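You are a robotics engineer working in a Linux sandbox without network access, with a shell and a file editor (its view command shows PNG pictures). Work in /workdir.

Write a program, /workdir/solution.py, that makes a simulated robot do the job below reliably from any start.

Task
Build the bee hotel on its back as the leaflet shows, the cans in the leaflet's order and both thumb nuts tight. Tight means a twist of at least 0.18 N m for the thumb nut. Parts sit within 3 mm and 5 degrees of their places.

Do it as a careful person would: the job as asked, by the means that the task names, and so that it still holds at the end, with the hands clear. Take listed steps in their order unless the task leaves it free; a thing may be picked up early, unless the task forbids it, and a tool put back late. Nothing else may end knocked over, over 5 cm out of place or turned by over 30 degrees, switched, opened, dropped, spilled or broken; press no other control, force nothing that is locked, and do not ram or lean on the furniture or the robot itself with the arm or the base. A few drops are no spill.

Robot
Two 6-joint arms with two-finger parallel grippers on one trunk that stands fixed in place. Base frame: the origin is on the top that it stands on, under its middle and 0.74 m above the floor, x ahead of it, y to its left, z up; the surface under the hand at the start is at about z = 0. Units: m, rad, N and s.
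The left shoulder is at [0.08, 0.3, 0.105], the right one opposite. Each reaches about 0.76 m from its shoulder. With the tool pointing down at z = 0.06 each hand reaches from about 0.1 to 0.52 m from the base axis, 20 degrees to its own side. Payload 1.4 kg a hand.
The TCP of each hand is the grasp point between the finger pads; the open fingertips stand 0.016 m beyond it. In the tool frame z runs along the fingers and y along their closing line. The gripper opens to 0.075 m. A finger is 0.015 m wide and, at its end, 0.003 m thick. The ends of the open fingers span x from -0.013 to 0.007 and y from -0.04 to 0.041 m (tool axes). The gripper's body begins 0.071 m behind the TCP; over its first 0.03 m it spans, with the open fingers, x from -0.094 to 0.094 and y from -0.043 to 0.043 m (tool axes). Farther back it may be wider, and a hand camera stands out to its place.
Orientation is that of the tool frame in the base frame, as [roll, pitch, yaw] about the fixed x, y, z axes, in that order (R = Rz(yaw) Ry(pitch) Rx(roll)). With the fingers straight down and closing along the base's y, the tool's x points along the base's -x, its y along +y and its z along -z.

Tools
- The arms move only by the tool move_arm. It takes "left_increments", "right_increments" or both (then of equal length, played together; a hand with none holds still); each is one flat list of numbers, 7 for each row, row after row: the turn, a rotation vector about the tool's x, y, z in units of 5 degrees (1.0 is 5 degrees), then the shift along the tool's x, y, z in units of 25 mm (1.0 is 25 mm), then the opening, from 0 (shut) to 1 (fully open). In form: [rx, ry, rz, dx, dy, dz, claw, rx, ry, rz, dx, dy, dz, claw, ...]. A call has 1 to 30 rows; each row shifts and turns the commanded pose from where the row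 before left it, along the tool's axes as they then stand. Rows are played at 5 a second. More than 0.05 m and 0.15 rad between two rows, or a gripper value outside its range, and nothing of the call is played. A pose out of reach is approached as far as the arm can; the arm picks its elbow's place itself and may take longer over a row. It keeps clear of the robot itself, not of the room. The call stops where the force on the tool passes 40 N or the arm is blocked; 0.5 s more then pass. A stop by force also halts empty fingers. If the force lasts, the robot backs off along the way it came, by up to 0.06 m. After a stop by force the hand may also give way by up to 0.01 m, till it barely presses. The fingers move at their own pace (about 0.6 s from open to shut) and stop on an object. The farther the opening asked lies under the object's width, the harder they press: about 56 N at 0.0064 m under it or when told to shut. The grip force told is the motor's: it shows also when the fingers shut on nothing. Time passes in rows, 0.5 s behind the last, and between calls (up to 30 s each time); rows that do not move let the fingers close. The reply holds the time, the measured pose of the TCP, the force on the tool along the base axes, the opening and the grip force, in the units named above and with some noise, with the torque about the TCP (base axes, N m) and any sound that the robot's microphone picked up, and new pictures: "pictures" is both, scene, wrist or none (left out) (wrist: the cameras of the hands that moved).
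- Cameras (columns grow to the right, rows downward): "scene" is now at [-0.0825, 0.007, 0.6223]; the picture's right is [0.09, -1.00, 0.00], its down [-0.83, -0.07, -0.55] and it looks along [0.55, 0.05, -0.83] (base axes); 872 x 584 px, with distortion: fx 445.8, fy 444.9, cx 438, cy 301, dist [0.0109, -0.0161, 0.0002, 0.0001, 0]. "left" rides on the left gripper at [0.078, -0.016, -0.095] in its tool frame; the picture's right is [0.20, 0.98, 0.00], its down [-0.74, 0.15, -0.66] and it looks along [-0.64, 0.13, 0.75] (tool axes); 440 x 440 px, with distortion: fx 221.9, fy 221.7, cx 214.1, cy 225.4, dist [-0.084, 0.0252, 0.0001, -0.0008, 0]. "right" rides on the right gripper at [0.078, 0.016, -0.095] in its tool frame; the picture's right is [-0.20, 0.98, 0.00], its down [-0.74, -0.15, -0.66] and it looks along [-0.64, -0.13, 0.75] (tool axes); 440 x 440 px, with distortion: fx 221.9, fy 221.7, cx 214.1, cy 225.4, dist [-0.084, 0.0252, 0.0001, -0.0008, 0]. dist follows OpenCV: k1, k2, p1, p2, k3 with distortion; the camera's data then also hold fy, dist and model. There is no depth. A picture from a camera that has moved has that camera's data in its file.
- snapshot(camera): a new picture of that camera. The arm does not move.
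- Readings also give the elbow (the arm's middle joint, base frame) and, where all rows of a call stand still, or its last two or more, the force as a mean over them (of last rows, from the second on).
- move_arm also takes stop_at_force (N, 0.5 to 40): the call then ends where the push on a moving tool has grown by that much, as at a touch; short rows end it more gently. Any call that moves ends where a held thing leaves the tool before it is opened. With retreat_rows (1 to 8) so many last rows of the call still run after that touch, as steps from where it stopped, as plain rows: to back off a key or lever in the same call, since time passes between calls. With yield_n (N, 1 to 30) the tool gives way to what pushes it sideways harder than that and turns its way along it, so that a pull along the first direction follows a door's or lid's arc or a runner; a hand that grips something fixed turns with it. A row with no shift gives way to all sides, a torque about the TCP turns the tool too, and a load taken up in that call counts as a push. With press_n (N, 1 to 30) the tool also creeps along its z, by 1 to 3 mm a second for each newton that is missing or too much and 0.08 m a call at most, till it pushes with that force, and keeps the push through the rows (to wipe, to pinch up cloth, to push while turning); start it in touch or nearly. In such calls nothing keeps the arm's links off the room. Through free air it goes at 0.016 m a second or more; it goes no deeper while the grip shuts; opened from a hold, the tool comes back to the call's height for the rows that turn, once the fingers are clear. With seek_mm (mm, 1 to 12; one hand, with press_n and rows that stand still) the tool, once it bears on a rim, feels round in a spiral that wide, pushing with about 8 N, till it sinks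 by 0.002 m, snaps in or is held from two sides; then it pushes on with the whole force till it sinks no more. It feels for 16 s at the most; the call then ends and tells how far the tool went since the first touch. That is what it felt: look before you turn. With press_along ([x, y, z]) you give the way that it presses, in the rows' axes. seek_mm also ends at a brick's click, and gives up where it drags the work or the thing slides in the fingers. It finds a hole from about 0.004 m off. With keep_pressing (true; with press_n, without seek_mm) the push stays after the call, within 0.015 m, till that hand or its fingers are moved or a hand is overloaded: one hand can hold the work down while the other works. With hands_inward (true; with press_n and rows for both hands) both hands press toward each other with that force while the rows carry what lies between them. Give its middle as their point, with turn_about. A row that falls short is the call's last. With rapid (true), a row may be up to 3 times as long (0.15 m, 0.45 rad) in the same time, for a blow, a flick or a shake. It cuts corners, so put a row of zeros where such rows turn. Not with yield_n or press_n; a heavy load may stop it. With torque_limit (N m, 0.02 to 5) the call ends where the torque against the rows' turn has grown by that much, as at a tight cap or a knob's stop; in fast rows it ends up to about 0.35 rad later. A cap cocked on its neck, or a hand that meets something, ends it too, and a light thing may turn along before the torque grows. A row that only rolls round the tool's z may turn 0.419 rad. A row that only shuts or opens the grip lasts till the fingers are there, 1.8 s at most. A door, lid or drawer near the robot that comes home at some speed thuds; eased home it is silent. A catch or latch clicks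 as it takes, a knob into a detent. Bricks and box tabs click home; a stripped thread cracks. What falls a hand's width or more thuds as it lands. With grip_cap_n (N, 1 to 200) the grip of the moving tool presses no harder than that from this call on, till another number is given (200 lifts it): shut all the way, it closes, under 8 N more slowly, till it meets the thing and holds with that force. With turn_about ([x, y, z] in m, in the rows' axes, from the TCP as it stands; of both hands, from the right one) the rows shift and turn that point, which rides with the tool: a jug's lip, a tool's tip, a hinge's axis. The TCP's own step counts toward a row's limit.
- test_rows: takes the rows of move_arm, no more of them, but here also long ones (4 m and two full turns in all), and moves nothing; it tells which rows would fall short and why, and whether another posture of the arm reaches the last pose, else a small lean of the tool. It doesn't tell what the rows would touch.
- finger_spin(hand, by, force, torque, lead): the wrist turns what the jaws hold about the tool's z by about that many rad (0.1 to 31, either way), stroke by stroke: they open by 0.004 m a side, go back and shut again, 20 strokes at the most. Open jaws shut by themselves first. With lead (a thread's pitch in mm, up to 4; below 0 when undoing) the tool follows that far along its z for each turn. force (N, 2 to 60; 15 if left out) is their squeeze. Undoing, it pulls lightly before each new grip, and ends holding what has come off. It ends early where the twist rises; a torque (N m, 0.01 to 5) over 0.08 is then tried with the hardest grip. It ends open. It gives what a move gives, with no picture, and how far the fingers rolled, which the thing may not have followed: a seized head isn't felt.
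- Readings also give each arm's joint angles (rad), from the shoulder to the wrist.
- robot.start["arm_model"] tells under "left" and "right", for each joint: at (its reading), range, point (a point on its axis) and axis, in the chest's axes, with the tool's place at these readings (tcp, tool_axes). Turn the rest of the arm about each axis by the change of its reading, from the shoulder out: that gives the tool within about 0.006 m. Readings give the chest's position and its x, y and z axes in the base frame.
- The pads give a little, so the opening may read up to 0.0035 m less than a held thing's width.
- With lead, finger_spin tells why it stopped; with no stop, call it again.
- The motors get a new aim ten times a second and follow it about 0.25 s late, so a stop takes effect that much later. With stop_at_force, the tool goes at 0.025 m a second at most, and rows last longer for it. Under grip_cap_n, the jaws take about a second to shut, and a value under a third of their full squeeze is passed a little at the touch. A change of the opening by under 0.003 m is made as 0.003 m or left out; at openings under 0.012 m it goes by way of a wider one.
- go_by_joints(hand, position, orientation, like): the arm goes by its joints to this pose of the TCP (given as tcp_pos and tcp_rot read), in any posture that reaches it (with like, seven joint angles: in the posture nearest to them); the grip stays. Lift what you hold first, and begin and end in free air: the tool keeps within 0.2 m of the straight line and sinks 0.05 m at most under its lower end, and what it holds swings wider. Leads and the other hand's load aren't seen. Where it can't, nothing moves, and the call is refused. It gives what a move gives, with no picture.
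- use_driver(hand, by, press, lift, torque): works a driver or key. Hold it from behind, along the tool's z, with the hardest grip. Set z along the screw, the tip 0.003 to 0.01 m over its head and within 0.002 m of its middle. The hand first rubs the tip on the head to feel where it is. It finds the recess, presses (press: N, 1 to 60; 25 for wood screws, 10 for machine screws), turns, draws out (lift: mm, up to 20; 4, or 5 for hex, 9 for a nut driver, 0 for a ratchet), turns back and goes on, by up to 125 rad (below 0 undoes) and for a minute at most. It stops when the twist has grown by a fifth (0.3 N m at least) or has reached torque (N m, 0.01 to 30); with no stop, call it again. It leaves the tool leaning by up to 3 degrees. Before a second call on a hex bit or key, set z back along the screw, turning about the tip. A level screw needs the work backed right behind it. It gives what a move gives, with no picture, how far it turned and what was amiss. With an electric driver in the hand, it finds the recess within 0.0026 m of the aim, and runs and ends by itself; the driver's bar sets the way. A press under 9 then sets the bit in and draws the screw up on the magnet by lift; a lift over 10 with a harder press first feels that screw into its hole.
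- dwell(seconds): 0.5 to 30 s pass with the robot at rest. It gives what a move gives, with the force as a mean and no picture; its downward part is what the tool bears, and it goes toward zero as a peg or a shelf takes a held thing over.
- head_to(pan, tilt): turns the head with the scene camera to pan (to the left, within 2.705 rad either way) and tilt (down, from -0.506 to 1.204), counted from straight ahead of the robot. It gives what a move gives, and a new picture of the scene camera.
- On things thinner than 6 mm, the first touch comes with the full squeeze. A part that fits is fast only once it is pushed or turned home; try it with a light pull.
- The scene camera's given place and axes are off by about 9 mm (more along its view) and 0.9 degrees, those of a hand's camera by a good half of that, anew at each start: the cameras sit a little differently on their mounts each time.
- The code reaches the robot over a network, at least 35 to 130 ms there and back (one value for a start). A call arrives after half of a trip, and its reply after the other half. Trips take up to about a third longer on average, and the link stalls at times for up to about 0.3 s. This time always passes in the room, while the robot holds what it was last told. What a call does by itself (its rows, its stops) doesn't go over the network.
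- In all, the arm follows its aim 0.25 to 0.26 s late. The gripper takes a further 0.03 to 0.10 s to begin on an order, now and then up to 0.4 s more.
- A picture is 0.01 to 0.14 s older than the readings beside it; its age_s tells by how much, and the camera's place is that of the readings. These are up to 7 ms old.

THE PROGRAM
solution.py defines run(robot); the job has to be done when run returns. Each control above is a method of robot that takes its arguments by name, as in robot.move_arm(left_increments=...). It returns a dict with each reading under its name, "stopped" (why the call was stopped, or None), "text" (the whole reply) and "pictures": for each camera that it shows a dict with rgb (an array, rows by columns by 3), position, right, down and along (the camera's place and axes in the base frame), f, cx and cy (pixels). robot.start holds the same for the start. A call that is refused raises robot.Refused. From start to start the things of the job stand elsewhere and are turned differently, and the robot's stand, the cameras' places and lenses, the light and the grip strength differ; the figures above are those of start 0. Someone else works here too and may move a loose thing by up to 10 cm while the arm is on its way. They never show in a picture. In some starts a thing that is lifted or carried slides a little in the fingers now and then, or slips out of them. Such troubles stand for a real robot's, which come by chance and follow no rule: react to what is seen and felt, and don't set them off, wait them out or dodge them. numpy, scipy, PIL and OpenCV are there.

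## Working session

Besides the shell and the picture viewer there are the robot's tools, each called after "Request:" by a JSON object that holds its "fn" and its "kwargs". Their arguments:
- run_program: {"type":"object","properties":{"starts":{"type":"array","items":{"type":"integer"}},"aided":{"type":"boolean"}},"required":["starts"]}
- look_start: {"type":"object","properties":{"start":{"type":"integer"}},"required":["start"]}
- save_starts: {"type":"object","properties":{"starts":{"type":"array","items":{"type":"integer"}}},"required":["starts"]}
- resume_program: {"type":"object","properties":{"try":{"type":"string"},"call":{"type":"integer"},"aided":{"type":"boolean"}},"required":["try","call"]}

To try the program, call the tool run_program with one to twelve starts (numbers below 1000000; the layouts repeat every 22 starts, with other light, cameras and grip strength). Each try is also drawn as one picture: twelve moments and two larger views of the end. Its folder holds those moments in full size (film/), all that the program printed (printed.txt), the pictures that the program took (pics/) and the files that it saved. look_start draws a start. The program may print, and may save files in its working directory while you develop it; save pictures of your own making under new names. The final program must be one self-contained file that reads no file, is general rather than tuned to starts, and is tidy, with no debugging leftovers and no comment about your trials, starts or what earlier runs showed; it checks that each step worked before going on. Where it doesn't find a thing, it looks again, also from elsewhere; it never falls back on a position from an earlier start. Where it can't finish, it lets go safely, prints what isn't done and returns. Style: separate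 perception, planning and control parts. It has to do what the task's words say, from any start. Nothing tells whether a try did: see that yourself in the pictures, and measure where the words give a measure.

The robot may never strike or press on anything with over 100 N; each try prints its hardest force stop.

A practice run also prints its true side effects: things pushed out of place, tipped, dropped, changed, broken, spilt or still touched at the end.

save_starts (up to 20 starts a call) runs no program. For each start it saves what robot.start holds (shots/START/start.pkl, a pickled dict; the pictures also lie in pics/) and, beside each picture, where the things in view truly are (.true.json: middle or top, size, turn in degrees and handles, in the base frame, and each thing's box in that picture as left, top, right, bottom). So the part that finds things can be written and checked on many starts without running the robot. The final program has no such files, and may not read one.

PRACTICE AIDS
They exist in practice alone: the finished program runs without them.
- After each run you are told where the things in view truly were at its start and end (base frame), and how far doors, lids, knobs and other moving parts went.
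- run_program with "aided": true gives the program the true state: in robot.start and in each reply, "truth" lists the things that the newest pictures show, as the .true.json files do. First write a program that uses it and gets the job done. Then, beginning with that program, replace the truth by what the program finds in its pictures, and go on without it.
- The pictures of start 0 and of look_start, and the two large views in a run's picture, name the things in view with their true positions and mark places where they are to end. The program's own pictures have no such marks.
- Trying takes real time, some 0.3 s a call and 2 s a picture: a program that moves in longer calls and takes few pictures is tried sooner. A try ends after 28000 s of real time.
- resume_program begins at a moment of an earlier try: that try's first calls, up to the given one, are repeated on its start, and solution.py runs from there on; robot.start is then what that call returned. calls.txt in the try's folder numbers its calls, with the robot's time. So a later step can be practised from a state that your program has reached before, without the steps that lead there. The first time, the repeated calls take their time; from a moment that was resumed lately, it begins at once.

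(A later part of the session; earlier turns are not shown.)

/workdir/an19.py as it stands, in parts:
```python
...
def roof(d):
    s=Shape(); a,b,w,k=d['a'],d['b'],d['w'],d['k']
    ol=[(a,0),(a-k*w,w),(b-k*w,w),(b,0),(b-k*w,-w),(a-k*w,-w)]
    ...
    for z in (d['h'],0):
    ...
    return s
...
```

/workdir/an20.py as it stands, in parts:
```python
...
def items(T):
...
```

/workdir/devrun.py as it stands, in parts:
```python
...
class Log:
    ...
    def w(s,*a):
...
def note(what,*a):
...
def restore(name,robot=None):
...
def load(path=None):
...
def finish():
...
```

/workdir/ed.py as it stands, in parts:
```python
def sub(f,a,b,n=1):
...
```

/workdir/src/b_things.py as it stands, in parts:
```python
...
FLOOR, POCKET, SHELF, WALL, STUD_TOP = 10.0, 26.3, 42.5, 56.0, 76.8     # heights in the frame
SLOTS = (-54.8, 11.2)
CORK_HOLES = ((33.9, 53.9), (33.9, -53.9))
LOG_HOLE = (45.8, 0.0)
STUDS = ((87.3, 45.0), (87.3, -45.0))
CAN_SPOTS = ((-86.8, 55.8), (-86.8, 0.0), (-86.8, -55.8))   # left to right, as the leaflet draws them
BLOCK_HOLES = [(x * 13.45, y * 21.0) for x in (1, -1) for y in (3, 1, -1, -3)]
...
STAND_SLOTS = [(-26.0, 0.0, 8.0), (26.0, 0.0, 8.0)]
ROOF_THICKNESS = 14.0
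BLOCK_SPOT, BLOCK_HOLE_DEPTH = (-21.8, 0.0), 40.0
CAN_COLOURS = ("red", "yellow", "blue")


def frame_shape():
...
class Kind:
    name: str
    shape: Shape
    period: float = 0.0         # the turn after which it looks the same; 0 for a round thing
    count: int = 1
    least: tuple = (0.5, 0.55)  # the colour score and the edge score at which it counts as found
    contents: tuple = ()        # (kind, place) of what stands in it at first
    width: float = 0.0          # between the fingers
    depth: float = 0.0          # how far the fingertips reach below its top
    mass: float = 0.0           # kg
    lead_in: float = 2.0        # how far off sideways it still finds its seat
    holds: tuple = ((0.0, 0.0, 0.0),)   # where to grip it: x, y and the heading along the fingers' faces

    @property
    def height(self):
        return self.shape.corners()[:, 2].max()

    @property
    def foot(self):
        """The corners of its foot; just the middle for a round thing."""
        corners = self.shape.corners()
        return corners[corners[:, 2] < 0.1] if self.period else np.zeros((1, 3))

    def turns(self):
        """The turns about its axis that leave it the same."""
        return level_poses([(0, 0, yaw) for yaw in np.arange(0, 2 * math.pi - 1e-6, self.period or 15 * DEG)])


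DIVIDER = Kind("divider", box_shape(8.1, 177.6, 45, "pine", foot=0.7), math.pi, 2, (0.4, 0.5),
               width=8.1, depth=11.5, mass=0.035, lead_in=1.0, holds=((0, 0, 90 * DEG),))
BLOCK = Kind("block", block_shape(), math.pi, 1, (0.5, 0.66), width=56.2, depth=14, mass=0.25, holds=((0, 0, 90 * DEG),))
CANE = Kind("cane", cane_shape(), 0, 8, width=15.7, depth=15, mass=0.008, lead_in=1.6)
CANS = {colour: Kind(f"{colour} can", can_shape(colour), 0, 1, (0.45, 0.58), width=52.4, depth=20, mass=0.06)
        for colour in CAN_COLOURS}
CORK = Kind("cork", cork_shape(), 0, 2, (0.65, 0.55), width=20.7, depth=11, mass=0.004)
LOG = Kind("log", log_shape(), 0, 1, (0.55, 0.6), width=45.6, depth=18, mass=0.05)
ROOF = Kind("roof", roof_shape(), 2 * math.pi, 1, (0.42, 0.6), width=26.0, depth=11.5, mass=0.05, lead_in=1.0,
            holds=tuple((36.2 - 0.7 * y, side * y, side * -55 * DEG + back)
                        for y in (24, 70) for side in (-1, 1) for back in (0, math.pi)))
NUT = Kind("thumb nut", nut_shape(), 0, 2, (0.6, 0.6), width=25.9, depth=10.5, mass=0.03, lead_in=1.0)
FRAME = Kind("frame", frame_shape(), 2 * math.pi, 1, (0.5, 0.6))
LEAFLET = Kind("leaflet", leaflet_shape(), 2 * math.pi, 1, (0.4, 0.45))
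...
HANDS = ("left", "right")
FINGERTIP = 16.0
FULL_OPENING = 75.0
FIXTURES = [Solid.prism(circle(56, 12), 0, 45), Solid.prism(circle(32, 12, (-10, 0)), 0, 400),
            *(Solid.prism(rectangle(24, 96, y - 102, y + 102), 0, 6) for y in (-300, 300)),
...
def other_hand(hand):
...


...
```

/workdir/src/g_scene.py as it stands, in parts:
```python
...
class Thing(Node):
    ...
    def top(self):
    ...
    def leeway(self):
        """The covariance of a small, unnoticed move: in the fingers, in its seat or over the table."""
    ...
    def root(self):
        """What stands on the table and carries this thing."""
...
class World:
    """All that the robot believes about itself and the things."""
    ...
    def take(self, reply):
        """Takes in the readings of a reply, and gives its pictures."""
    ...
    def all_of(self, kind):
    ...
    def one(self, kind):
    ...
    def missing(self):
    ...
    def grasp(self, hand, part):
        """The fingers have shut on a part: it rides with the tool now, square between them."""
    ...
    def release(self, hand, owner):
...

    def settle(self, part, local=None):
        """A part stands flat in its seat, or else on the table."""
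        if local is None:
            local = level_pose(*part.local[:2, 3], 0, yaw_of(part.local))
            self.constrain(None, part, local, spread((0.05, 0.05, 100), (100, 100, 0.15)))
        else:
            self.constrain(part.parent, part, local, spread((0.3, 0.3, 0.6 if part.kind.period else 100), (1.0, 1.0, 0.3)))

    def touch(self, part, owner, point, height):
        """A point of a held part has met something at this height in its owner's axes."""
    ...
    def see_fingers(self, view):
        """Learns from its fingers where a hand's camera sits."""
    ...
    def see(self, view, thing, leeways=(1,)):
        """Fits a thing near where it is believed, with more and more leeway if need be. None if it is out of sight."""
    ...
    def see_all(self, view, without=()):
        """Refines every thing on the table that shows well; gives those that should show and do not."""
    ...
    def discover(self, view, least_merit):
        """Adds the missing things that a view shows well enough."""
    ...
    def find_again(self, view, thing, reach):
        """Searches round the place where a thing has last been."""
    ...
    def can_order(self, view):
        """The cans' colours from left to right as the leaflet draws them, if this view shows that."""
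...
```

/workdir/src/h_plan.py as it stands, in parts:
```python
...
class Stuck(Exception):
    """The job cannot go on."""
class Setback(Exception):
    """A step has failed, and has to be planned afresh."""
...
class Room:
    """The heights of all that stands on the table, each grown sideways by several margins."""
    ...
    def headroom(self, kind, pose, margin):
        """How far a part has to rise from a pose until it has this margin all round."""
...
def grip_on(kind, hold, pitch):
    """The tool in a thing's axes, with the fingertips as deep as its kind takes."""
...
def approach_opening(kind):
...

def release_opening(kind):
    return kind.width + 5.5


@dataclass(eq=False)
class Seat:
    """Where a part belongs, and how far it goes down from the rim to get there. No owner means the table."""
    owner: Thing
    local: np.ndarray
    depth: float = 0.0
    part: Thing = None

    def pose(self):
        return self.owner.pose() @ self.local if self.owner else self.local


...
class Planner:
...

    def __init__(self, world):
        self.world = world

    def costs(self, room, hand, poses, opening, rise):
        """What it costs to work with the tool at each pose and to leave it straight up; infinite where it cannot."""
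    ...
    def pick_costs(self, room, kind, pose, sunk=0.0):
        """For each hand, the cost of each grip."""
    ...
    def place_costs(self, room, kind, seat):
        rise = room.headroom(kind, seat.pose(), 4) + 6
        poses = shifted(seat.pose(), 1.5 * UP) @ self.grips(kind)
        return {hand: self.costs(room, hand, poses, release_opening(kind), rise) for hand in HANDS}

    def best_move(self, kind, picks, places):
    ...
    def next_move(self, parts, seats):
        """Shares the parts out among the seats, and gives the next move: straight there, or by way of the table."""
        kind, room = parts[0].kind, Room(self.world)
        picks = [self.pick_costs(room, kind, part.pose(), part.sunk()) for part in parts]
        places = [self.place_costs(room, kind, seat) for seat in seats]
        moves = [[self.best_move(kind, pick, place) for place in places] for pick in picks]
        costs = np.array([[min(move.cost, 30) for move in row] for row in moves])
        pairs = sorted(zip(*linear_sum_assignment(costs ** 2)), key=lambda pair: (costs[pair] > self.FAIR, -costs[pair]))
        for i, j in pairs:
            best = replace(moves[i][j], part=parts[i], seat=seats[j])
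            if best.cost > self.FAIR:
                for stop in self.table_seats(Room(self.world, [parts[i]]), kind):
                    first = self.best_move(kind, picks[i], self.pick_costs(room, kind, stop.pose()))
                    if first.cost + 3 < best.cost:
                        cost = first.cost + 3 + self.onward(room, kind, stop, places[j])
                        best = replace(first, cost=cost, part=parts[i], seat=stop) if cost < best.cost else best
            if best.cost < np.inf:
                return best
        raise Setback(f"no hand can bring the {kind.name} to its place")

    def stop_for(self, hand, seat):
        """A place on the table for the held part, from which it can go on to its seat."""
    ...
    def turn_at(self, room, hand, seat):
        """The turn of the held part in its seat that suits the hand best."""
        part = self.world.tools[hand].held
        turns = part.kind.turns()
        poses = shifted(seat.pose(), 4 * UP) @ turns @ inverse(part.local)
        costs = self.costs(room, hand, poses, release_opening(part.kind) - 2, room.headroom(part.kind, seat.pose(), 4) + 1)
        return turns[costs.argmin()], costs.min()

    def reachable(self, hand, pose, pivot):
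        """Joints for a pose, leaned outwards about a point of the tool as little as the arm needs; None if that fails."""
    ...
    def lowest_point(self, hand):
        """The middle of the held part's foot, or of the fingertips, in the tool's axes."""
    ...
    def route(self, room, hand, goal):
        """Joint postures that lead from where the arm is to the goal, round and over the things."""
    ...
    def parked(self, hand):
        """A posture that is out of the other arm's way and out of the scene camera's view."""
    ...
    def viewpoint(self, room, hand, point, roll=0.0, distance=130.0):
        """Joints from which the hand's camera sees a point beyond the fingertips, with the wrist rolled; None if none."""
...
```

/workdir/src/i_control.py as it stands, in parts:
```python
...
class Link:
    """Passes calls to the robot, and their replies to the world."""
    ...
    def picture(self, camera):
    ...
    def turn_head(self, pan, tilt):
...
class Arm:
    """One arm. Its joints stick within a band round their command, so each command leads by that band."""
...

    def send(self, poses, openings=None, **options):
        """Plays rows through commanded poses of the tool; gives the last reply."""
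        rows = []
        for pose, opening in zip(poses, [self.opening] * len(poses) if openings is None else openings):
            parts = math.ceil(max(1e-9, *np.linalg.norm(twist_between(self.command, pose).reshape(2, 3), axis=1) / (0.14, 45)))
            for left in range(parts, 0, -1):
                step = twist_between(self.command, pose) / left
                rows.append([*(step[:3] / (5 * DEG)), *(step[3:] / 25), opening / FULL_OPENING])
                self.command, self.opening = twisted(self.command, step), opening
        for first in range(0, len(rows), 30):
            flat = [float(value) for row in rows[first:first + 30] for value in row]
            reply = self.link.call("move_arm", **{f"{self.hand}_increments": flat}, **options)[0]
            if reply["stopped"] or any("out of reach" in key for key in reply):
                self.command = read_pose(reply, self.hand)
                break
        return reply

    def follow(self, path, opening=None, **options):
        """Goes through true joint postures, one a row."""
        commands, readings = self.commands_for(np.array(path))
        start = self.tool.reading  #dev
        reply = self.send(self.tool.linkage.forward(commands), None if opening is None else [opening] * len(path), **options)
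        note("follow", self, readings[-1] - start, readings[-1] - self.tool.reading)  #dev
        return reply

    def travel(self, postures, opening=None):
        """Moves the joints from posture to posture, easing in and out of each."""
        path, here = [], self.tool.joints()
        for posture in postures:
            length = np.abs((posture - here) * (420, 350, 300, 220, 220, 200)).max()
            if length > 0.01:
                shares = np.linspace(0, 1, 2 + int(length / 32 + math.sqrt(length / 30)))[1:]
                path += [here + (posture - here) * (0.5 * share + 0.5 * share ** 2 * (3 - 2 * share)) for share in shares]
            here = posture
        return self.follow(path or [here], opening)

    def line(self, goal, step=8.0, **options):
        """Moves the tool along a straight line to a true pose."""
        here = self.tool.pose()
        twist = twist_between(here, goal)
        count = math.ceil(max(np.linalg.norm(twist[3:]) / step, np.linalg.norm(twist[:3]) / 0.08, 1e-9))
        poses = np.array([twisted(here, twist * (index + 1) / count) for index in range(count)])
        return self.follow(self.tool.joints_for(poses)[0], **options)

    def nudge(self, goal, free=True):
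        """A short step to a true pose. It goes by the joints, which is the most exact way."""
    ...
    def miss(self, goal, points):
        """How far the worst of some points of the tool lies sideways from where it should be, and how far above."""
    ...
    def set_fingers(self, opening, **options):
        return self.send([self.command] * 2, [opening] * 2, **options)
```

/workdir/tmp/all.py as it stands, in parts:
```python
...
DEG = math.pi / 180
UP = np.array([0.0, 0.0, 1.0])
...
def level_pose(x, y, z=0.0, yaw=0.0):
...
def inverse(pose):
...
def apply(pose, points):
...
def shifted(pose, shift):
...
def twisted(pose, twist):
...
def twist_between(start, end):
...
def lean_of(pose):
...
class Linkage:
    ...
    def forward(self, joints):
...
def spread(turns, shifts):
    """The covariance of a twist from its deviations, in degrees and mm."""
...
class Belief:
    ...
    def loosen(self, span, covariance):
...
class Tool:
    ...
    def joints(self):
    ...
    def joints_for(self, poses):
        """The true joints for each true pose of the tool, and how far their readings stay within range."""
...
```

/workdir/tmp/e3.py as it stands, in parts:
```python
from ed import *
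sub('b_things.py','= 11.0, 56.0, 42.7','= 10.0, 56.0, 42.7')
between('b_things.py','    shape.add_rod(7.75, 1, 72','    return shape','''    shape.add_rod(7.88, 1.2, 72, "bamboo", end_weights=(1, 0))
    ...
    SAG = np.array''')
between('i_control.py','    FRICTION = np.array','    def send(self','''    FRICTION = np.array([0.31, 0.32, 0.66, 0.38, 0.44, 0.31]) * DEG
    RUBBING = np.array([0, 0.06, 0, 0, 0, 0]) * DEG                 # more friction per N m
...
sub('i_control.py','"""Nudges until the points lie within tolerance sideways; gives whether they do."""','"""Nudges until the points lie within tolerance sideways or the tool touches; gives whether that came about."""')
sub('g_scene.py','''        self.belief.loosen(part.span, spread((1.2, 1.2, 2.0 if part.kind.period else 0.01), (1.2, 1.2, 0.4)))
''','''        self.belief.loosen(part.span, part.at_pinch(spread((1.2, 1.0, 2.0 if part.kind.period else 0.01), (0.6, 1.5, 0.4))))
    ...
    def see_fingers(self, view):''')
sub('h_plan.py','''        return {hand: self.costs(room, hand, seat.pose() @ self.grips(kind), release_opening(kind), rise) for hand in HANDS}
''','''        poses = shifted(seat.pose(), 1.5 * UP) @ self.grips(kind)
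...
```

View /workdir/tmp/a.png

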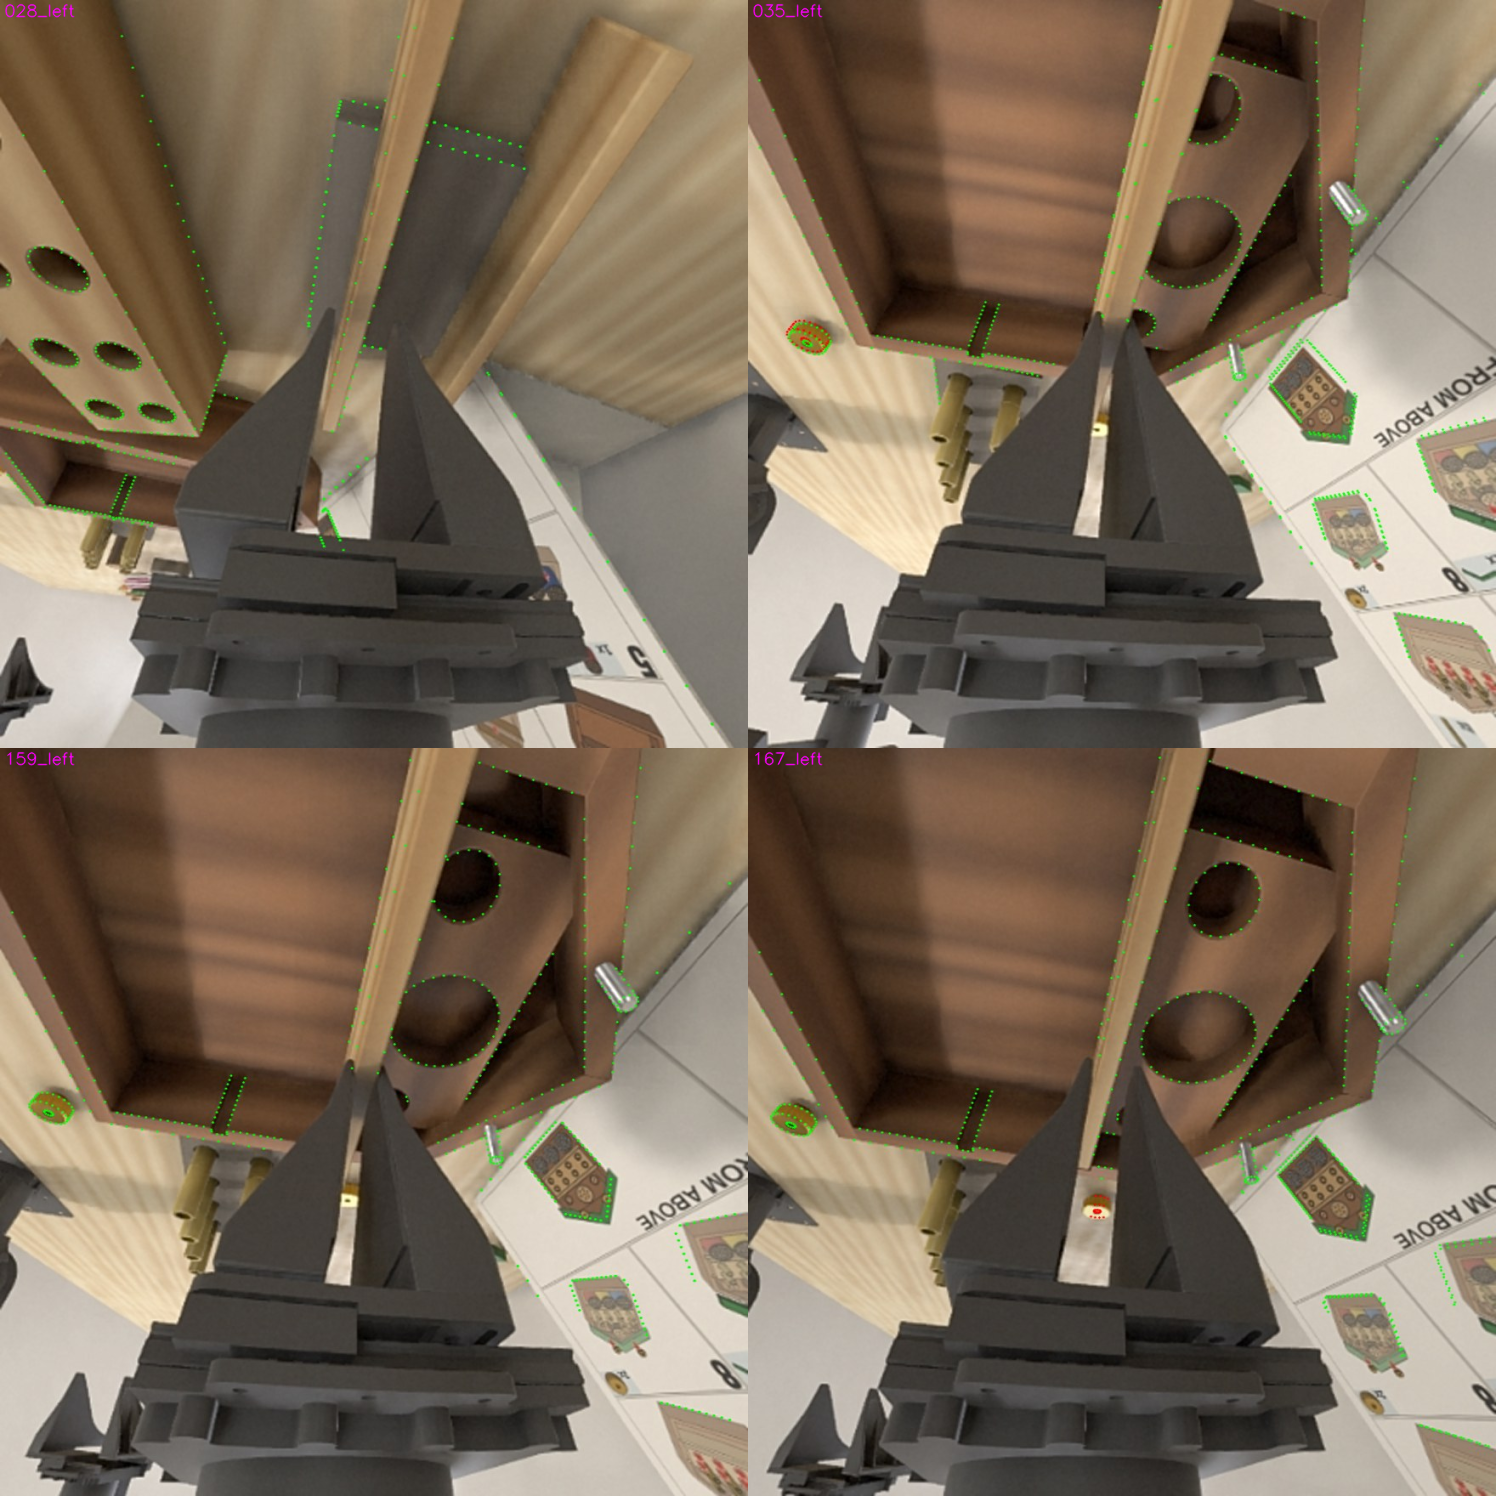

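```bash
cd /workdir && cp -r src tmp/src_v1 && cat > tmp/e1.py <<'E'
from ed import *
sub('b_things.py','''ROOF_THICKNESS = 14.0
''','''ROOF_THICKNESS = 14.0
THREAD, THREAD_PITCH, THREAD_MOUTH = 5.7, 1.0, 1.9      # a nut's way down its stud, and how far it sinks before that
''')
sub('b_things.py','''    holds: tuple = ((0.0, 0.0, 0.0),)   # where to grip it: x, y and the heading along the fingers' faces
''','''    holds: tuple = ((0.0, 0.0, 0.0),)   # where to grip it: x, y and the heading along the fingers' faces
    twist: float = 0.0          # how far it is turned in its seat before it is let go
''')
sub('b_things.py','mass=0.03, lead_in=1.0)','mass=0.03, lead_in=0.8, twist=30 * DEG)')
sub('b_things.py','np.arange(0, 2 * math.pi - 1e-6, self.period or 15 * DEG)','np.arange(0, 2 * math.pi - 1e-6, self.period or TURN_STEP)')
sub('b_things.py','''CAN_COLOURS = ("red", "yellow", "blue")
''','''CAN_COLOURS = ("red", "yellow", "blue")
TURN_STEP = 15 * DEG
''')
# planner
sub('h_plan.py','''    def __init__(self, world):
        self.world = world

    def costs''','''    def __init__(self, world):
        self.world, self.failed = world, []

    def costs''')
sub('h_plan.py','''        return {hand: self.costs(room, hand, poses, release_opening(kind), rise) for hand in HANDS}
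''','''        return {hand: self.with_twist(kind, self.costs(room, hand, poses, release_opening(kind), rise)) for hand in HANDS}

    @staticmethod
    def with_twist(kind, costs):
        """The costs by turn, for a part that has to be turned on clockwise from there."""
        return np.max([np.roll(costs, steps, -1) for steps in range(round(kind.twist / TURN_STEP) + 1)], 0)

    def distrust(self, part, hand):
        """An extra cost for the grips that are like one that has failed on this part."""
        grips, costs = self.grips(part.kind), 0.0
        for move in self.failed:
            if move.part is part and move.hand == hand:
                cosines = ((grips[..., :3, :3] * move.grip[:3, :3]).sum((-1, -2)) - 1) / 2
                costs = costs + 0.5 + 4 * np.exp(8 * (cosines - 1))
        return costs
''')
sub('h_plan.py','''        picks = [self.pick_costs(room, kind, part.pose(), part.sunk()) for part in parts]
''','''        picks = [{hand: costs + self.distrust(part, hand)
                  for hand, costs in self.pick_costs(room, kind, part.pose(), part.sunk()).items()} for part in parts]
''')
sub('h_plan.py','''        return turns[costs.argmin()], costs.min()
''','''        costs = self.with_twist(part.kind, costs)
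        return turns[costs.argmin()], costs.min()

    def sweep(self, nut):
        """The best way to turn a nut: a hand, its grip, and the headings at which a stroke begins and ends."""
        room, best, least = Room(self.world, [nut]), None, np.inf
        poses = level_pose(*nut.parent.pose()[:2, :] @ nut.local[:, 3], WALL + ROOF_THICKNESS) @ self.grips(NUT)
        for hand in HANDS:
            costs = self.costs(room, hand, poses, approach_opening(NUT), THREAD + 18)
            costs += np.min(np.atleast_1d(self.distrust(nut, hand)))
            for steps in range(2, 13):
                totals = (np.max([np.roll(costs, step, -1) for step in range(steps + 1)], 0)
                          + (self.PITCHES[:, None] / (20 * DEG)) ** 2 + 24 / steps)
                pitch, first = np.unravel_index(totals.argmin(), totals.shape)
                if totals.min() < least:
                    grip = grip_on(NUT, NUT.holds[0], self.PITCHES[pitch])
                    best, least = (hand, grip, first * TURN_STEP, (first - steps) * TURN_STEP), totals.min()
        if best is None:
            raise Stuck("no hand can turn the thumb nut")
        return best
''')
E
PYTHONPATH=. python3 tmp/e1.py
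git -C /workdir status >/dev/null 2>&1 || true
rm src/j_job.py
cat > src/j_skills.py <<'E'


# ======================================================================================
# Control: looking, picking, placing and screwing
# ======================================================================================

class Hands:
    """The skills from which the job is put together."""

    def __init__(self, robot):
        self.world = World(robot.start)
        note("world", self.world)  #dev
        self.link = Link(robot, self.world)
        self.planner = Planner(self.world)
        self.arms = {hand: Arm(self.link, hand, robot.start) for hand in HANDS}
        self.dice = np.random.default_rng(0)

    def holder(self):
        return next((hand for hand in HANDS if self.world.tools[hand].held), None)

    def check(self, hand, reply):
        """Raises a setback if the held part has gone, or the hand has met something."""
        tool = self.world.tools[hand]
        if tool.held and tool.opening < 0.7 * tool.held.kind.width - 1:
            raise Setback(f"the {self.world.lose(hand).name} has slipped out")
        if reply["stopped"]:
            raise Setback(f"the {hand} hand was stopped: {reply['stopped']}")

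    def go(self, hand, goal):
        self.check(hand, self.arms[hand].travel(self.planner.route(Room(self.world), hand, goal)))

    def park(self, hand):
        goal = self.planner.parked(hand)
        if np.abs(goal - self.world.tools[hand].joints()).max() > 0.1:
            self.go(hand, goal)

    def rise(self, hand, height):
        """Lifts the hand straight up, leaning it only where the arm is too short."""
        arm, pivot = self.arms[hand], self.planner.lowest_point(hand)
        start = arm.tool.pose()
        steps = np.linspace(0, height, 2 + int(height / 10))[1:]
        path = [self.planner.reachable(hand, shifted(start, step * UP), pivot) for step in steps]
        arm.touching = False
        return arm.follow([joints for joints in path if joints is not None] or [arm.tool.joints()])

    def approach(self, hand, pose, opening=None):
        self.park(other_hand(hand))
        goal = self.planner.reachable(hand, pose, self.planner.lowest_point(hand))
        if goal is None:
            raise Setback(f"the {hand} hand cannot get there")
        if opening is not None and abs(opening - self.arms[hand].opening) > 1:
            self.arms[hand].set_fingers(opening)
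        self.go(hand, goal)

    def visit(self, hand, point, roll=0.0):
        """Brings a hand's camera over a place; gives whether that hand can get there."""
        goal = self.planner.viewpoint(Room(self.world), hand, np.asarray(point, float), roll)
        if goal is not None:
            self.park(other_hand(hand))
            self.go(hand, goal)
        return goal is not None

    def look(self, hand, things=(), leeways=(1, 3)):
        """Takes a picture with a hand. Gives, for each of the things, whether it is where it is believed."""
        view = self.link.picture(hand)
        things = list(dict.fromkeys(things))
        self.world.see_all(view, things)
        return [self.world.see(view, thing, leeways) for thing in things]

    def glance(self):
        """Checks the table with the head camera, and finds what has been moved."""
        view = self.link.picture("scene")
        for thing in self.world.see_all(view):
            if thing.kind is not LEAFLET:
                self.world.find_again(view, thing, 130)

    def look_for(self, hand, thing):
        """Searches round the place where a thing has been, with the hand's camera and then with the head's."""
        if not any(self.world.find_again(self.link.picture(camera), thing, 130) for camera in (hand, "scene")):
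            self.park(hand)
            self.world.find_again(self.link.picture("scene"), thing, 200)
        raise Setback(f"the {thing.kind.name} has moved")

    def straddle(self, hand, part, grip):
        """Brings the open fingers down on both sides of a part."""
        arm, kind = self.arms[hand], part.kind
        tips, opening = pads_on(kind), approach_opening(kind)

        def above(height):
            return shifted(part.pose() @ grip, height * UP)

        def look():
            seen = self.look(hand, [part.root(), part])
            note("pick", kind.name, hand, seen, part.pose(), "pitch", (math.pi - lean_of(grip)) / DEG)  #dev
            if not any(seen):
                self.look_for(hand, part.root())

        self.approach(hand, above(kind.depth + 25), opening)
        look()
        if self.planner.costs(Room(self.world), hand, above(2.5)[None], opening - 2, 8)[0] == np.inf:
            raise Setback(f"there is no room round the {kind.name}")
        arm.settle(above(kind.depth + 6), tips, 0.15 * (opening - kind.width))
        look()
        self.check(hand, arm.line(above(4)))
        arm.settle(above(0), tips, 1.2, 3)
        if arm.miss(above(0), tips)[1] > 0.35 * kind.depth:
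            raise Setback(f"the fingers do not get down beside the {kind.name}")

    def pinch(self, hand, kind, force=FULL_GRIP):
        arm = self.arms[hand]
        arm.set_fingers(0, grip_cap_n=force)
        note("width", arm.tool.opening)  #dev
        if not -4 < arm.tool.opening - kind.width < 2:
            arm.set_fingers(approach_opening(kind))
            raise Setback(f"the fingers have missed the {kind.name}")

    def pick(self, hand, part, grip):
        self.straddle(hand, part, grip)
        self.pinch(hand, part.kind)
        sunk = part.sunk()
        self.world.grasp(hand, part)
        self.check(hand, self.rise(hand, sunk + 14))
        seen = self.look(hand, [part])
        note("held", seen, inverse(part.local))  #dev


class Placing:
    """Brings the part that a hand holds into a seat."""

    def __init__(self, hands, hand, seat):
        self.hands, self.world, self.hand, self.seat = hands, hands.world, hand, seat
        self.arm = hands.arms[hand]
        self.part, room = self.arm.tool.held, Room(self.world)
        self.kind = self.part.kind
        self.twist = hands.planner.turn_at(room, hand, seat)[0]
        self.clear = max(room.headroom(self.kind, seat.pose(), 6), seat.depth)
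        self.anchors = [seat.owner.root(), seat.owner] if seat.owner else []
        self.offset = np.eye(4)

    def above(self, height, yaw=0.0):
        """The tool's pose that holds the part so high over its seat."""
        return self.seat.pose() @ self.offset @ level_pose(0, 0, height, yaw) @ self.twist @ inverse(self.part.local)

    def heights(self):
        """Of the corners of the part's foot, over its seat."""
        return apply(inverse(self.seat.pose()) @ self.part.pose(), self.kind.foot)[:, 2]

    def aim(self, height, tolerance, tries=3):
        return self.arm.settle(self.above(height), apply(self.part.local, self.kind.foot), tolerance, tries)

    def step_to(self, height, yaw=0.0):
        self.hands.check(self.hand, self.arm.nudge(self.above(height, yaw), free=False))

    def look(self):
        self.world.belief.loosen(self.part.span, 0.004 * self.part.leeway())
        *seen, _ = self.hands.look(self.hand, [*self.anchors, self.part])
        if False in seen and True not in seen:
            self.hands.rise(self.hand, max(5, self.clear + 15 - self.heights().min()))
            self.hands.look_for(self.hand, self.anchors[0])

    def arrive(self):
        note("place", self.kind.name, self.seat.pose(), "clear", self.clear)  #dev
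        self.hands.approach(self.hand, self.above(self.clear + 16))
        self.look()
        if self.hands.planner.turn_at(Room(self.world), self.hand, self.seat)[1] == np.inf:
            raise Setback(f"the {self.kind.name} does not go in with this grip")
        self.aim(self.clear + 10, 1.5, 4)
        if self.clear > self.seat.depth + 4 and not self.arm.touching:
            self.look()
            self.hands.check(self.hand, self.arm.line(self.above(self.seat.depth + 10)))

    def line_up(self):
        """Holds the part just over the rim."""
        for _ in range(2):
            self.look()
            if self.aim(self.seat.depth + 3.5, 0.3 + 0.35 * self.kind.lead_in):
                break

    def lower(self):
        """Goes down in steps for as long as the part slides in; gives whether it has got home."""
        rim = aim = self.seat.depth
        for step in (4.5, 5.5, 10, 11, 11, 11, 5, 5):
            height = self.heights().max()
            inside = height < rim - 4
            if not rim or height < 3.5 or height - aim > (10 if inside else 6.5) or (self.arm.touching and not inside):
                break
            aim = max(aim - step, min(0, aim - 3))
            self.step_to(aim)
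            if self.kind.period and step < 5:
                self.look()
            note("  enter", self.arm.miss(self.above(0), apply(self.part.local, self.kind.foot))[0], self.heights().max() - aim)  #dev
        return self.heights().max() < 6

    def back_out(self):
        """Lifts the part off whatever stopped it, and learns from the height at which that was."""
        heights, rim = self.heights(), self.seat.depth
        note("  blocked", heights.min() - rim, heights.max() - rim)  #dev
        if self.seat.owner and self.arm.touching and 1 < heights.min() - rim < 9:
            self.world.touch(self.part, self.seat.owner, self.kind.foot[heights.argmin()], self.seat.local[2, 3] + rim)
        self.hands.check(self.hand, self.hands.rise(self.hand, max(4, rim + 8 - self.heights().min())))

    def insert(self):
        for attempt in range(10):
            scatter = self.hands.dice.normal(size=3) * self.kind.lead_in * min(0.2 * attempt, 0.8)
            self.offset = level_pose(*scatter[:2], 0, scatter[2] / 100)
            self.line_up()
            if self.lower():
                return
            self.back_out()
        raise Setback(f"the {self.kind.name} does not go in")

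    def set_down(self):
        """Goes on down till the seat bears the part."""
        for push in (2, 4.5, 7):
            if not self.arm.touching:
                self.step_to(-push)
        note("  down", self.heights().min(), self.heights().max())  #dev

    def let_go(self):
        self.arm.nudge(shifted(self.arm.tool.pose(), 0.3 * UP), free=False)
        self.arm.set_fingers(release_opening(self.kind))
        self.world.release(self.hand, self.seat.owner)
        if not self.seat.owner:
            self.world.settle(self.part)
        self.hands.check(self.hand, self.hands.rise(self.hand, self.kind.depth + 18))

    def sits_right(self):
        seen = self.hands.look(self.hand, [*self.anchors, self.part])
        note("placed", seen, twist_between(self.seat.pose() @ self.twist, self.part.pose()) / np.r_[DEG, DEG, DEG, 1, 1, 1])  #dev
        offsets = apply(self.part.pose(), self.kind.foot) - apply(self.seat.pose() @ self.twist, self.kind.foot)
        return seen[-1] is not False and np.abs(offsets).max() < (3.0 if self.kind.period else 5.0)

    def verify(self):
        """Looks at the part in its seat; if that leaves a doubt, again from two other sides."""
        for roll in (None, 0.9, -0.9):
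            if roll:
                self.world.belief.loosen(self.part.span, self.part.leeway())
                self.hands.visit(self.hand, self.part.top(), roll)
            if self.sits_right() or not self.seat.owner:
                break
        else:
            raise Setback(f"the {self.kind.name} does not sit right")
        if self.seat.owner:
            self.world.settle(self.part, self.seat.local @ self.twist)
            self.seat.part, self.part.fitted = self.part, True

    def run(self):
        self.arrive()
        self.insert()
        self.set_down()
        self.let_go()
        self.verify()


class Threading(Placing):
    """Sets a nut on its stud and turns it till the thread has caught."""

    def lower(self):
        for aim in (0, -2.5, -4.5):
            if not self.arm.touching:
                self.step_to(aim)
        height, twist = self.heights().max(), self.kind.twist
        note("  nut on", height, self.arm.miss(self.above(0), apply(self.part.local, self.kind.foot))[0])  #dev
        if not -3 < height < THREAD_MOUTH + 1.5:
            return False
        turning = np.array([self.above(height - 3, -twist * share) for share in np.linspace(0.2, 1, 5)])
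        self.hands.check(self.hand, self.arm.follow(self.arm.tool.joints_for(turning)[0]))
        height = self.heights().max()
        self.step_to(height + 6.5, -twist)
        note("  nut pull", height, self.heights().max() - height)  #dev
        if self.heights().max() > height + 2.5:
            return False
        self.twist = level_pose(0, 0, 0, -twist) @ self.twist
        return True

    def set_down(self):
        self.step_to(self.heights().max() - 1)


class Screwing:
    """Runs a nut that has caught its thread down the stud, stroke by stroke, and tightens it."""

    LIGHT_GRIP = 11         # N; the fingers slip before they can overtighten
    AIMED_TORQUE = 0.45     # N m as read, well beyond what the wrist's friction and the reading's scatter add
    LEAST_TORQUE = 0.33     # N m as read, enough where the hardest grip slips

    def __init__(self, hands, seat):
        self.hands, self.world, self.seat, self.nut = hands, hands.world, seat, seat.part
        self.hand, self.grip, self.first, self.last = hands.planner.sweep(self.nut)
        self.arm, self.heading = hands.arms[self.hand], self.first
        note("nut sweep", self.hand, (math.pi - lean_of(self.grip)) / DEG, (self.first - self.last) / DEG)  #dev

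    def pose(self, heading):
        return level_pose(*self.nut.pose()[:3, 3], heading) @ self.grip

    def height(self):
        """Of the nut over the roof."""
        return self.nut.local[2, 3] - WALL - ROOF_THICKNESS

    def swing(self, heading):
        """Turns the hand about the stud; gives the twist that the wrist feels then."""
        headings = np.linspace(self.heading, heading, 2 + int(abs(heading - self.heading) / 0.13))[1:]
        reply = self.arm.follow(self.arm.tool.joints_for(np.array([self.pose(each) for each in headings]))[0])
        self.hands.check(self.hand, reply)
        self.heading, fingers = heading, self.arm.tool.pose()[:3, 2]
        return np.dot(reply[f"{self.hand}_torque"], fingers) / fingers[2]

    def take_hold(self, force):
        """Goes back to where a stroke begins, and grips the nut there."""
        if self.heading != self.first:
            self.arm.set_fingers(approach_opening(NUT) - 2)
            self.swing(self.first)
            if not any(self.hands.look(self.hand, [self.nut.root(), self.nut], (1,))):
                raise Setback("the thumb nut is not where it was")
            self.arm.settle(self.pose(self.first), pads_on(NUT), 1.0, 2)
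        self.hands.pinch(self.hand, NUT, force)

    def run_down(self):
        turns = (self.height() + 0.6) / THREAD_PITCH
        for _ in range(math.ceil(turns * 2 * math.pi / (self.first - self.last))):
            self.take_hold(self.LIGHT_GRIP)
            torque = self.swing(self.last)
            sunk = THREAD_PITCH * (self.first - self.last) / (2 * math.pi)
            self.world.sink(self.nut, min(sunk, max(self.height(), 0)))
            note("  nut stroke", self.height(), torque)  #dev

    def tighten(self):
        """Turns on in small steps with the hardest grip; gives whether the twist has risen far enough."""
        torques = [0.0]
        for _ in range(math.ceil(3 * math.pi / (self.first - self.last))):
            self.take_hold(FULL_GRIP)
            while self.heading > self.last:
                torques.append(self.swing(max(self.last, self.heading - (2.5 if torques[-1] > 0.17 else 8) * DEG)))
                note("  nut torque", torques[-1])  #dev
                if torques[-1] > self.AIMED_TORQUE or sum(torque > self.LEAST_TORQUE for torque in torques) > 7:
                    return True
        return False

    def run(self):
        hands = self.hands
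        try:
            hands.straddle(self.hand, self.nut, inverse(self.nut.pose()) @ self.pose(self.first))
            self.run_down()
            tight = self.tighten()
        finally:
            self.arm.set_fingers(approach_opening(NUT) - 2, grip_cap_n=FULL_GRIP)
        hands.check(self.hand, hands.rise(self.hand, 30))
        self.world.belief.loosen(self.nut.span, spread(0.01, (0.01, 0.01, 1.5)))
        hands.look(self.hand, [self.nut.root(), self.nut])
        note("nut done", tight, self.height())  #dev
        if not tight or self.height() > 2.5:
            raise Setback("the thumb nut is not tight on the roof")
        self.seat.tight = True
E
cat > src/k_job.py <<'E'


# ======================================================================================
# The job
# ======================================================================================

class Job:
    def __init__(self, robot):
        self.hands = Hands(robot)
        self.world, self.link, self.planner = self.hands.world, self.hands.link, self.hands.planner
        self.first_views = self.world.take(robot.start)
        self.colours, self.steps, self.move = None, [], None

    def study(self, view, merit):
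        """Refines the known things from a view, and adds the ones that it shows for the first time."""
        world = self.world
        if view.camera != "scene":
            world.see_fingers(view)
        world.see_all(view)
        world.discover(view, merit)
        if world.one(LEAFLET) and not self.colours and view.camera == "scene":
            self.colours = world.can_order(view)

    def look_round(self):
        """Goes over the table with the hands' cameras for as long as something is missing."""
        for reach, headings in ((370, (0, 30, 60)), (250, (-40, 10, 55, 95))):
            for hand, side in zip(HANDS, (1, -1)):
                for heading in np.array(headings) * side * DEG:
                    point = self.world.tools[hand].linkage.base + (reach * math.cos(heading), reach * math.sin(heading), 40)
                    if self.world.missing() and self.hands.visit(hand, point):
                        self.study(self.link.picture(hand), 0.05)
                        self.study(self.link.picture("scene"), 0.0)

    def look_over(self):
        """Studies the table with the head camera, the arms out of its way."""
        for hand in HANDS:
            self.hands.park(hand)
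        for pan, merit in ((0.45, 0.1), (-0.45, 0.1), (0.15, 0.0)):
            self.study(self.link.turn_head(pan, 1.0), merit)

    def survey(self):
        """Finds the things, reads the leaflet, and learns from the frame how the cameras and joints are off."""
        world = self.world
        for hand in HANDS:
            world.see_fingers(self.first_views[hand])
        world.discover(self.first_views["scene"], 0.15)
        self.look_over()
        if not world.one(FRAME):
            self.look_round()
        for hand, roll in itertools.product(HANDS[::-1], (0.0, -0.9, 0.9)):
            if world.one(FRAME) and self.hands.visit(hand, apply(world.one(FRAME).pose(), (-20, 0, 40)), roll):
                self.study(self.link.picture(hand), 0.05)
        self.look_round()
        note("survey", self.colours, [kind.name for kind in world.missing()])  #dev

    def lay_out_steps(self):
        """The leaflet's steps: each kind of part with its seats."""
        frame, block = self.world.one(FRAME), self.world.one(BLOCK)
        if not (frame and block and self.colours):
            raise Stuck("the frame, the cane block or the leaflet's order of the cans is not to be seen")

        def in_frame(x, y, floor=FLOOR, rim=WALL):
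            return Seat(frame, level_pose(x, y, floor), rim - floor)

        thread = WALL + ROOF_THICKNESS + THREAD
        self.steps = [
            (DIVIDER, [in_frame(x, 0) for x in SLOTS]),
            (BLOCK, [in_frame(*BLOCK_SPOT)]),
            (CANE, [Seat(block, level_pose(*hole, BLOCK.height - BLOCK_HOLE_DEPTH), BLOCK_HOLE_DEPTH) for hole in BLOCK_HOLES]),
            *((CANS[colour], [in_frame(*spot)]) for colour, spot in zip(self.colours, CAN_SPOTS)),
            (CORK, [in_frame(*hole, POCKET, SHELF) for hole in CORK_HOLES]),
            (LOG, [in_frame(*LOG_HOLE, POCKET, SHELF)]),
            (ROOF, [in_frame(STUDS[0][0], 0, WALL, STUD_TOP)]),
            (NUT, [in_frame(*stud, thread, thread + THREAD_MOUTH) for stud in STUDS])]

    def loose(self, kind):
        return [part for part in self.world.all_of(kind) if not part.fitted]

    def fetch(self, kind, seats):
        """Picks up a part for one of the seats."""
        note("checkpoint", self)  #dev
        self.move = None
        self.hands.glance()
        if not self.loose(kind):
            self.look_over()
            self.look_round()
        if not self.loose(kind):
            raise Setback(f"no {kind.name} is to be found")
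        self.move = move = self.planner.next_move(self.loose(kind), seats)
        note("plan", kind.name, move.hand, move.cost, "direct" if move.seat.owner else "relay")  #dev
        self.hands.pick(move.hand, move.part, move.grip)

    def bring(self, kind, seats):
        """Takes a part to its seat, or to a stop on the table if it needs another grip for that."""
        if not self.hands.holder():
            self.fetch(kind, seats)
        move, seat = self.move, self.move.seat
        failures = sum(failed is move for failed in self.planner.failed)
        if failures > 1 or self.planner.turn_at(Room(self.world), move.hand, seat)[1] == np.inf:
            seat = self.planner.stop_for(move.hand, seat if seat.owner else seats[0])
        (Threading if kind.twist and seat.owner else Placing)(self.hands, move.hand, seat).run()

    def recover(self):
        """Gets the hands clear after a setback."""
        for hand in HANDS:
            if self.world.tools[hand].pose()[2, 3] < 125:
                self.hands.rise(hand, 35)

    def persist(self, attempt, is_done, patience):
        """Repeats an attempt till its work is done, and bears with so many setbacks."""
        for _ in range(4 * patience):
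            if is_done():
                return
            try:
                attempt()
            except Setback as setback:
                note("SETBACK", str(setback))  #dev
                patience -= 1
                if not patience:
                    raise Stuck(str(setback)) from None
                print(f"Trying again: {setback}.")
                self.planner.failed += [self.move] if self.move else []
                self.recover()
        raise Stuck("the work does not get on")

    def build(self):
        for kind, seats in self.steps:
            self.persist(lambda: self.bring(kind, [seat for seat in seats if not seat.part]),
                         lambda: all(seat.part for seat in seats), 7 + len(seats))
        self.move = None
        for seat in self.steps[-1][1]:
            note("checkpoint", self)  #dev
            self.persist(lambda: Screwing(self.hands, seat).run(), lambda: seat.tight, 5)

    def withdraw(self):
        """Puts down what a hand still holds, and parks both arms."""
        hand = self.hands.holder()
        for _ in range(3):
            try:
                self.recover()
                if self.hands.holder():
                    Placing(self.hands, hand, self.planner.stop_for(hand, self.move.seat)).run()
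                for hand in HANDS:
                    self.hands.park(hand)
                return
            except (Setback, Stuck) as trouble:
                print(f"While withdrawing: {trouble}.")

    def left_to_do(self):
        if not self.steps:
            return ["everything"]
        unplaced = [(kind, sum(not seat.part for seat in seats)) for kind, seats in self.steps]
        loose_nuts = sum(not seat.tight for seat in self.steps[-1][1])
        return ([f"{count} x {kind.name} to place" for kind, count in unplaced if count]
                + [f"{loose_nuts} x thumb nut to tighten"] * bool(loose_nuts))


def run(robot):
    job = Job(robot)
    try:
        job.survey()
        job.lay_out_steps()
        job.build()
    except (Stuck, Setback, robot.Refused) as trouble:
        print(f"Stopping: {trouble}.")
    job.withdraw()
    left = job.left_to_do()
    print(f"Not done: {', '.join(left)}." if left else "The bee hotel is built, and both thumb nuts are tight.")
E
cat > tmp/e1.py <<'E'
from ed import *
sub('b_things.py','''FULL_OPENING = 75.0
''','''FULL_OPENING, FULL_GRIP = 75.0, 200
''')
sub('h_plan.py','''def release_opening(kind):''','''def pads_on(kind):
    """Where the fingers meet a part, in the tool's axes."""
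    return np.array([(0, -kind.width / 2, 10), (0, kind.width / 2, 10)])


def release_opening(kind):''')
sub('h_plan.py','''    part: Thing = None

    def pose(self):''','''    part: Thing = None
    tight: bool = False

    def pose(self):''')
sub('h_plan.py','''@dataclass
class Move:''','''@dataclass(eq=False)
class Move:''')
sub('h_plan.py','''            costs += np.min(np.atleast_1d(self.distrust(nut, hand)))
''','')
sub('h_plan.py','''        poses = level_pose(*nut.parent.pose()[:2, :] @ nut.local[:, 3], WALL + ROOF_THICKNESS) @ self.grips(NUT)''','''        poses = level_pose(*nut.pose()[:2, 3], WALL + ROOF_THICKNESS) @ self.grips(NUT)''')
sub('g_scene.py','''    def settle(self, part, local=None):''','''    def lose(self, hand):
        """The held part has fallen, nobody knows where; gives its kind."""
        tool = self.tools[hand]
        part, tool.held = tool.held, None
        self.things.remove(part)
        return part.kind

    def sink(self, nut, depth):
        """A nut has been turned, and should have gone so far down its stud."""
        nut.local = shifted(nut.local, -depth * UP)
        self.belief.loosen(nut.span, spread(0.01, (0.01, 0.01, 0.1 + 0.5 * depth)))

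    def settle(self, part, local=None):''')
sub('i_control.py','''    def follow(self, path, opening=None, **options):''','''    def follow(self, path):''')
sub('i_control.py','''self.send(self.tool.linkage.forward(commands), None if opening is None else [opening] * len(path), **options)''','''self.send(self.tool.linkage.forward(commands))''')
sub('i_control.py','def travel(self, postures, opening=None):','def travel(self, postures):')
sub('i_control.py','self.follow(path or [here], opening)','self.follow(path or [here])')
sub('i_control.py','def line(self, goal, step=8.0, **options):','def line(self, goal, step=8.0):')
sub('i_control.py','self.follow(self.tool.joints_for(poses)[0], **options)','self.follow(self.tool.joints_for(poses)[0])')
sub('i_control.py','''    def send(self, poses, openings=None, **options):''','''    def send(self, poses, **options):''')
sub('i_control.py','''        for pose, opening in zip(poses, [self.opening] * len(poses) if openings is None else openings):''','''        for pose in poses:''')
sub('i_control.py','''*(step[3:] / 25), opening / FULL_OPENING])
                self.command, self.opening = twisted(self.command, step), opening''','''*(step[3:] / 25), self.opening / FULL_OPENING])
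                self.command = twisted(self.command, step)''')
sub('i_control.py','''        return self.send([self.command] * 2, [opening] * 2, **options)''','''        self.opening = opening
        return self.send([self.command] * 2, **options)''')
E
PYTHONPATH=. python3 tmp/e1.py
cat > build.py <<'E'
"python3 build.py final|dev : writes solution.py"
import sys,glob,re
src=''.join(open(f).read() for f in sorted(glob.glob('/workdir/src/*.py')))
if sys.argv[1]=='final':
    out=''.join(l for l in src.splitlines(True) if not l.rstrip().endswith('#dev'))
    assert 'note(' not in out
else:
    out='''import sys; sys.path.insert(0,'/workdir')
import devrun, traceback
def run(robot):
    m=devrun.load()
    try: m.run(robot)
    except Exception: print(traceback.format_exc(-3,False)[-700:])
    devrun.finish()
'''
open('/workdir/solution.py','w').write(out); print(len(out.splitlines()),'lines')
E
cat > offplan.py <<'E'
"offline: plan the whole job from the first checkpoint of runs"
import sys,glob,os,time; sys.path.insert(0,'/workdir'); os.chdir('/workdir/tmp')
import devrun; from devrun import np
m=devrun.load()
for run in sys.argv[1:]:
    cps=sorted(glob.glob('/workdir/runs/%s/cp/*.pkl'%run),key=lambda f:int(os.path.basename(f)[:-4]))
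    old=devrun.restore(cps[0]); w=old.world; job=object.__new__(m.Job); job.world=w; job.planner=m.Planner(w); job.colours=old.colours
    if w.missing(): print(run,'missing'); continue
    out=[]; t=time.time(); job.lay_out_steps()
    for kind,seats in job.steps:
        s=kind.name[:5]+':'
        for _ in range(20):
            op=[x for x in seats if not x.part]
            if not op: break
            try: mv=job.planner.next_move([p for p in w.all_of(kind) if not p.fitted],op)
            except m.Setback: 
                s+=' FAIL'; mv=m.Move('x',np.eye(4),99,[p for p in w.all_of(kind) if not p.fitted][0],op[0])
            s+=' %s%.0f/%d%s'%(mv.hand[0],mv.cost,round(180-np.degrees(m.lean_of(mv.grip))),'' if mv.seat.owner else '*')
            mv.part.parent,mv.part.local=mv.seat.owner,mv.seat.local
            if mv.seat.owner: mv.seat.part=mv.part; mv.part.fitted=True
        if kind is not m.CANE: out.append(s)
    for seat in seats:
        h,g,a,b=job.planner.sweep(seat.part); out.append('%s p%.0f %.0f'%(h[0],180-np.degrees(m.lean_of(g)),np.degrees(a-b)))
    print(run[4:],' | '.join(out),'t%.0f'%(time.time()-t))
E
ls -d runs/01[345]*/cp | tr '\n' ' '; python3 offplan.py 015_start{1,6,7} 013_start{0,2,3,8,9,10}
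```

```text
runs/013_start0/cp runs/013_start1/cp runs/013_start10/cp runs/013_start2/cp runs/013_start3/cp runs/013_start4/cp runs/013_start5/cp runs/013_start6/cp runs/013_start7/cp runs/013_start8/cp runs/013_start9/cp runs/014_start1/cp runs/014_start6/cp runs/014_start7/cp runs/015_start1/cp runs/015_start6/cp runs/015_start7/cp start1 divid: l1/12 l1/6 | block: l1/12 | blue : l3/12 | yello: l5/18 | red c: r6/35 | cork: r1/6 l0/6 | log: r2/12 | roof: r4/0* r2/12 | thumb: l1/18 r1/12 | l p24 105 | r p24 120 t3
start6 divid: l1/0 l0/0 | block: l1/0 | blue : l3/12 | yello: l6/18 | red c: l5/12 | cork: l0/6 l0/6 | log: l2/0 | roof: r4/35 | thumb: l5/35 l4/35 | l p0 180 | l p0 180 t1
start7 divid: l0/0 l0/0 | block: l1/0 | blue : l3/12 | yello: l4/12 | red c: l5/12 | cork: l0/0 l0/0 | log: l2/0 | roof: r4/6* l1/0 | thumb: l1/18 l0/6 | l p6 165 | l p12 135 t4
start0 divid: l2/0 l2/0 | block: l2/6 | blue : l3/12 | yello: r5/30 | red c: l6/18 | cork: r1/12 l0/0 | log: r3/18 | roof: r2/12 | thumb: l0/12 l0/6 | l p6 165 | l p18 120 t3
start2 divid: l2/6 l2/0 | block: l2/6 | blue : l3/18 | yello: l4/12 | red c: l6/18 | cork: l0/6 l0/6 | log: r6/35 | roof: r3/24 | thumb: r2/24 l1/12 | l p18 135 | l p24 120 t1
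start3 divid: l1/0 l0/0 | block: l1/0 | blue : l3/12 | yello: l3/12 | red c: l3/12 | cork: l0/0 l0/0 | log: l3/18 | roof: r4/12* l1/6 | thumb: r2/24 r3/0* l0/6 | l p6 180 | l p12 120 t6
start8 divid: l3/12 l2/12 | block: l1/0 | blue : l3/18 | yello: l9/18 | red c: l5/12 | cork: l3/12 l1/12 | log: l3/6 | roof: l2/12 | thumb: l0/12 l0/0 | l p0 180 | l p0 180 t5
start9 divid: l1/6 l1/0 | block: l1/0 | blue : l3/12 | yello: l5/18 | red c: l6/18 | cork: l3/24 l0/6 | log: l3/18 | roof: r3/30 | thumb: l3/30 l0/6 | l p6 180 | l p18 135 t1
start10 divid: l1/6 l0/0 | block: l1/6 | blue : l2/0 | yello: l6/18 | red c: r5/6 | cork: l1/0 r0/0 | log: r4/6 | roof: r1/6 | thumb: r1/18 r0/6 | l p12 135 | r p6 165 t1
```

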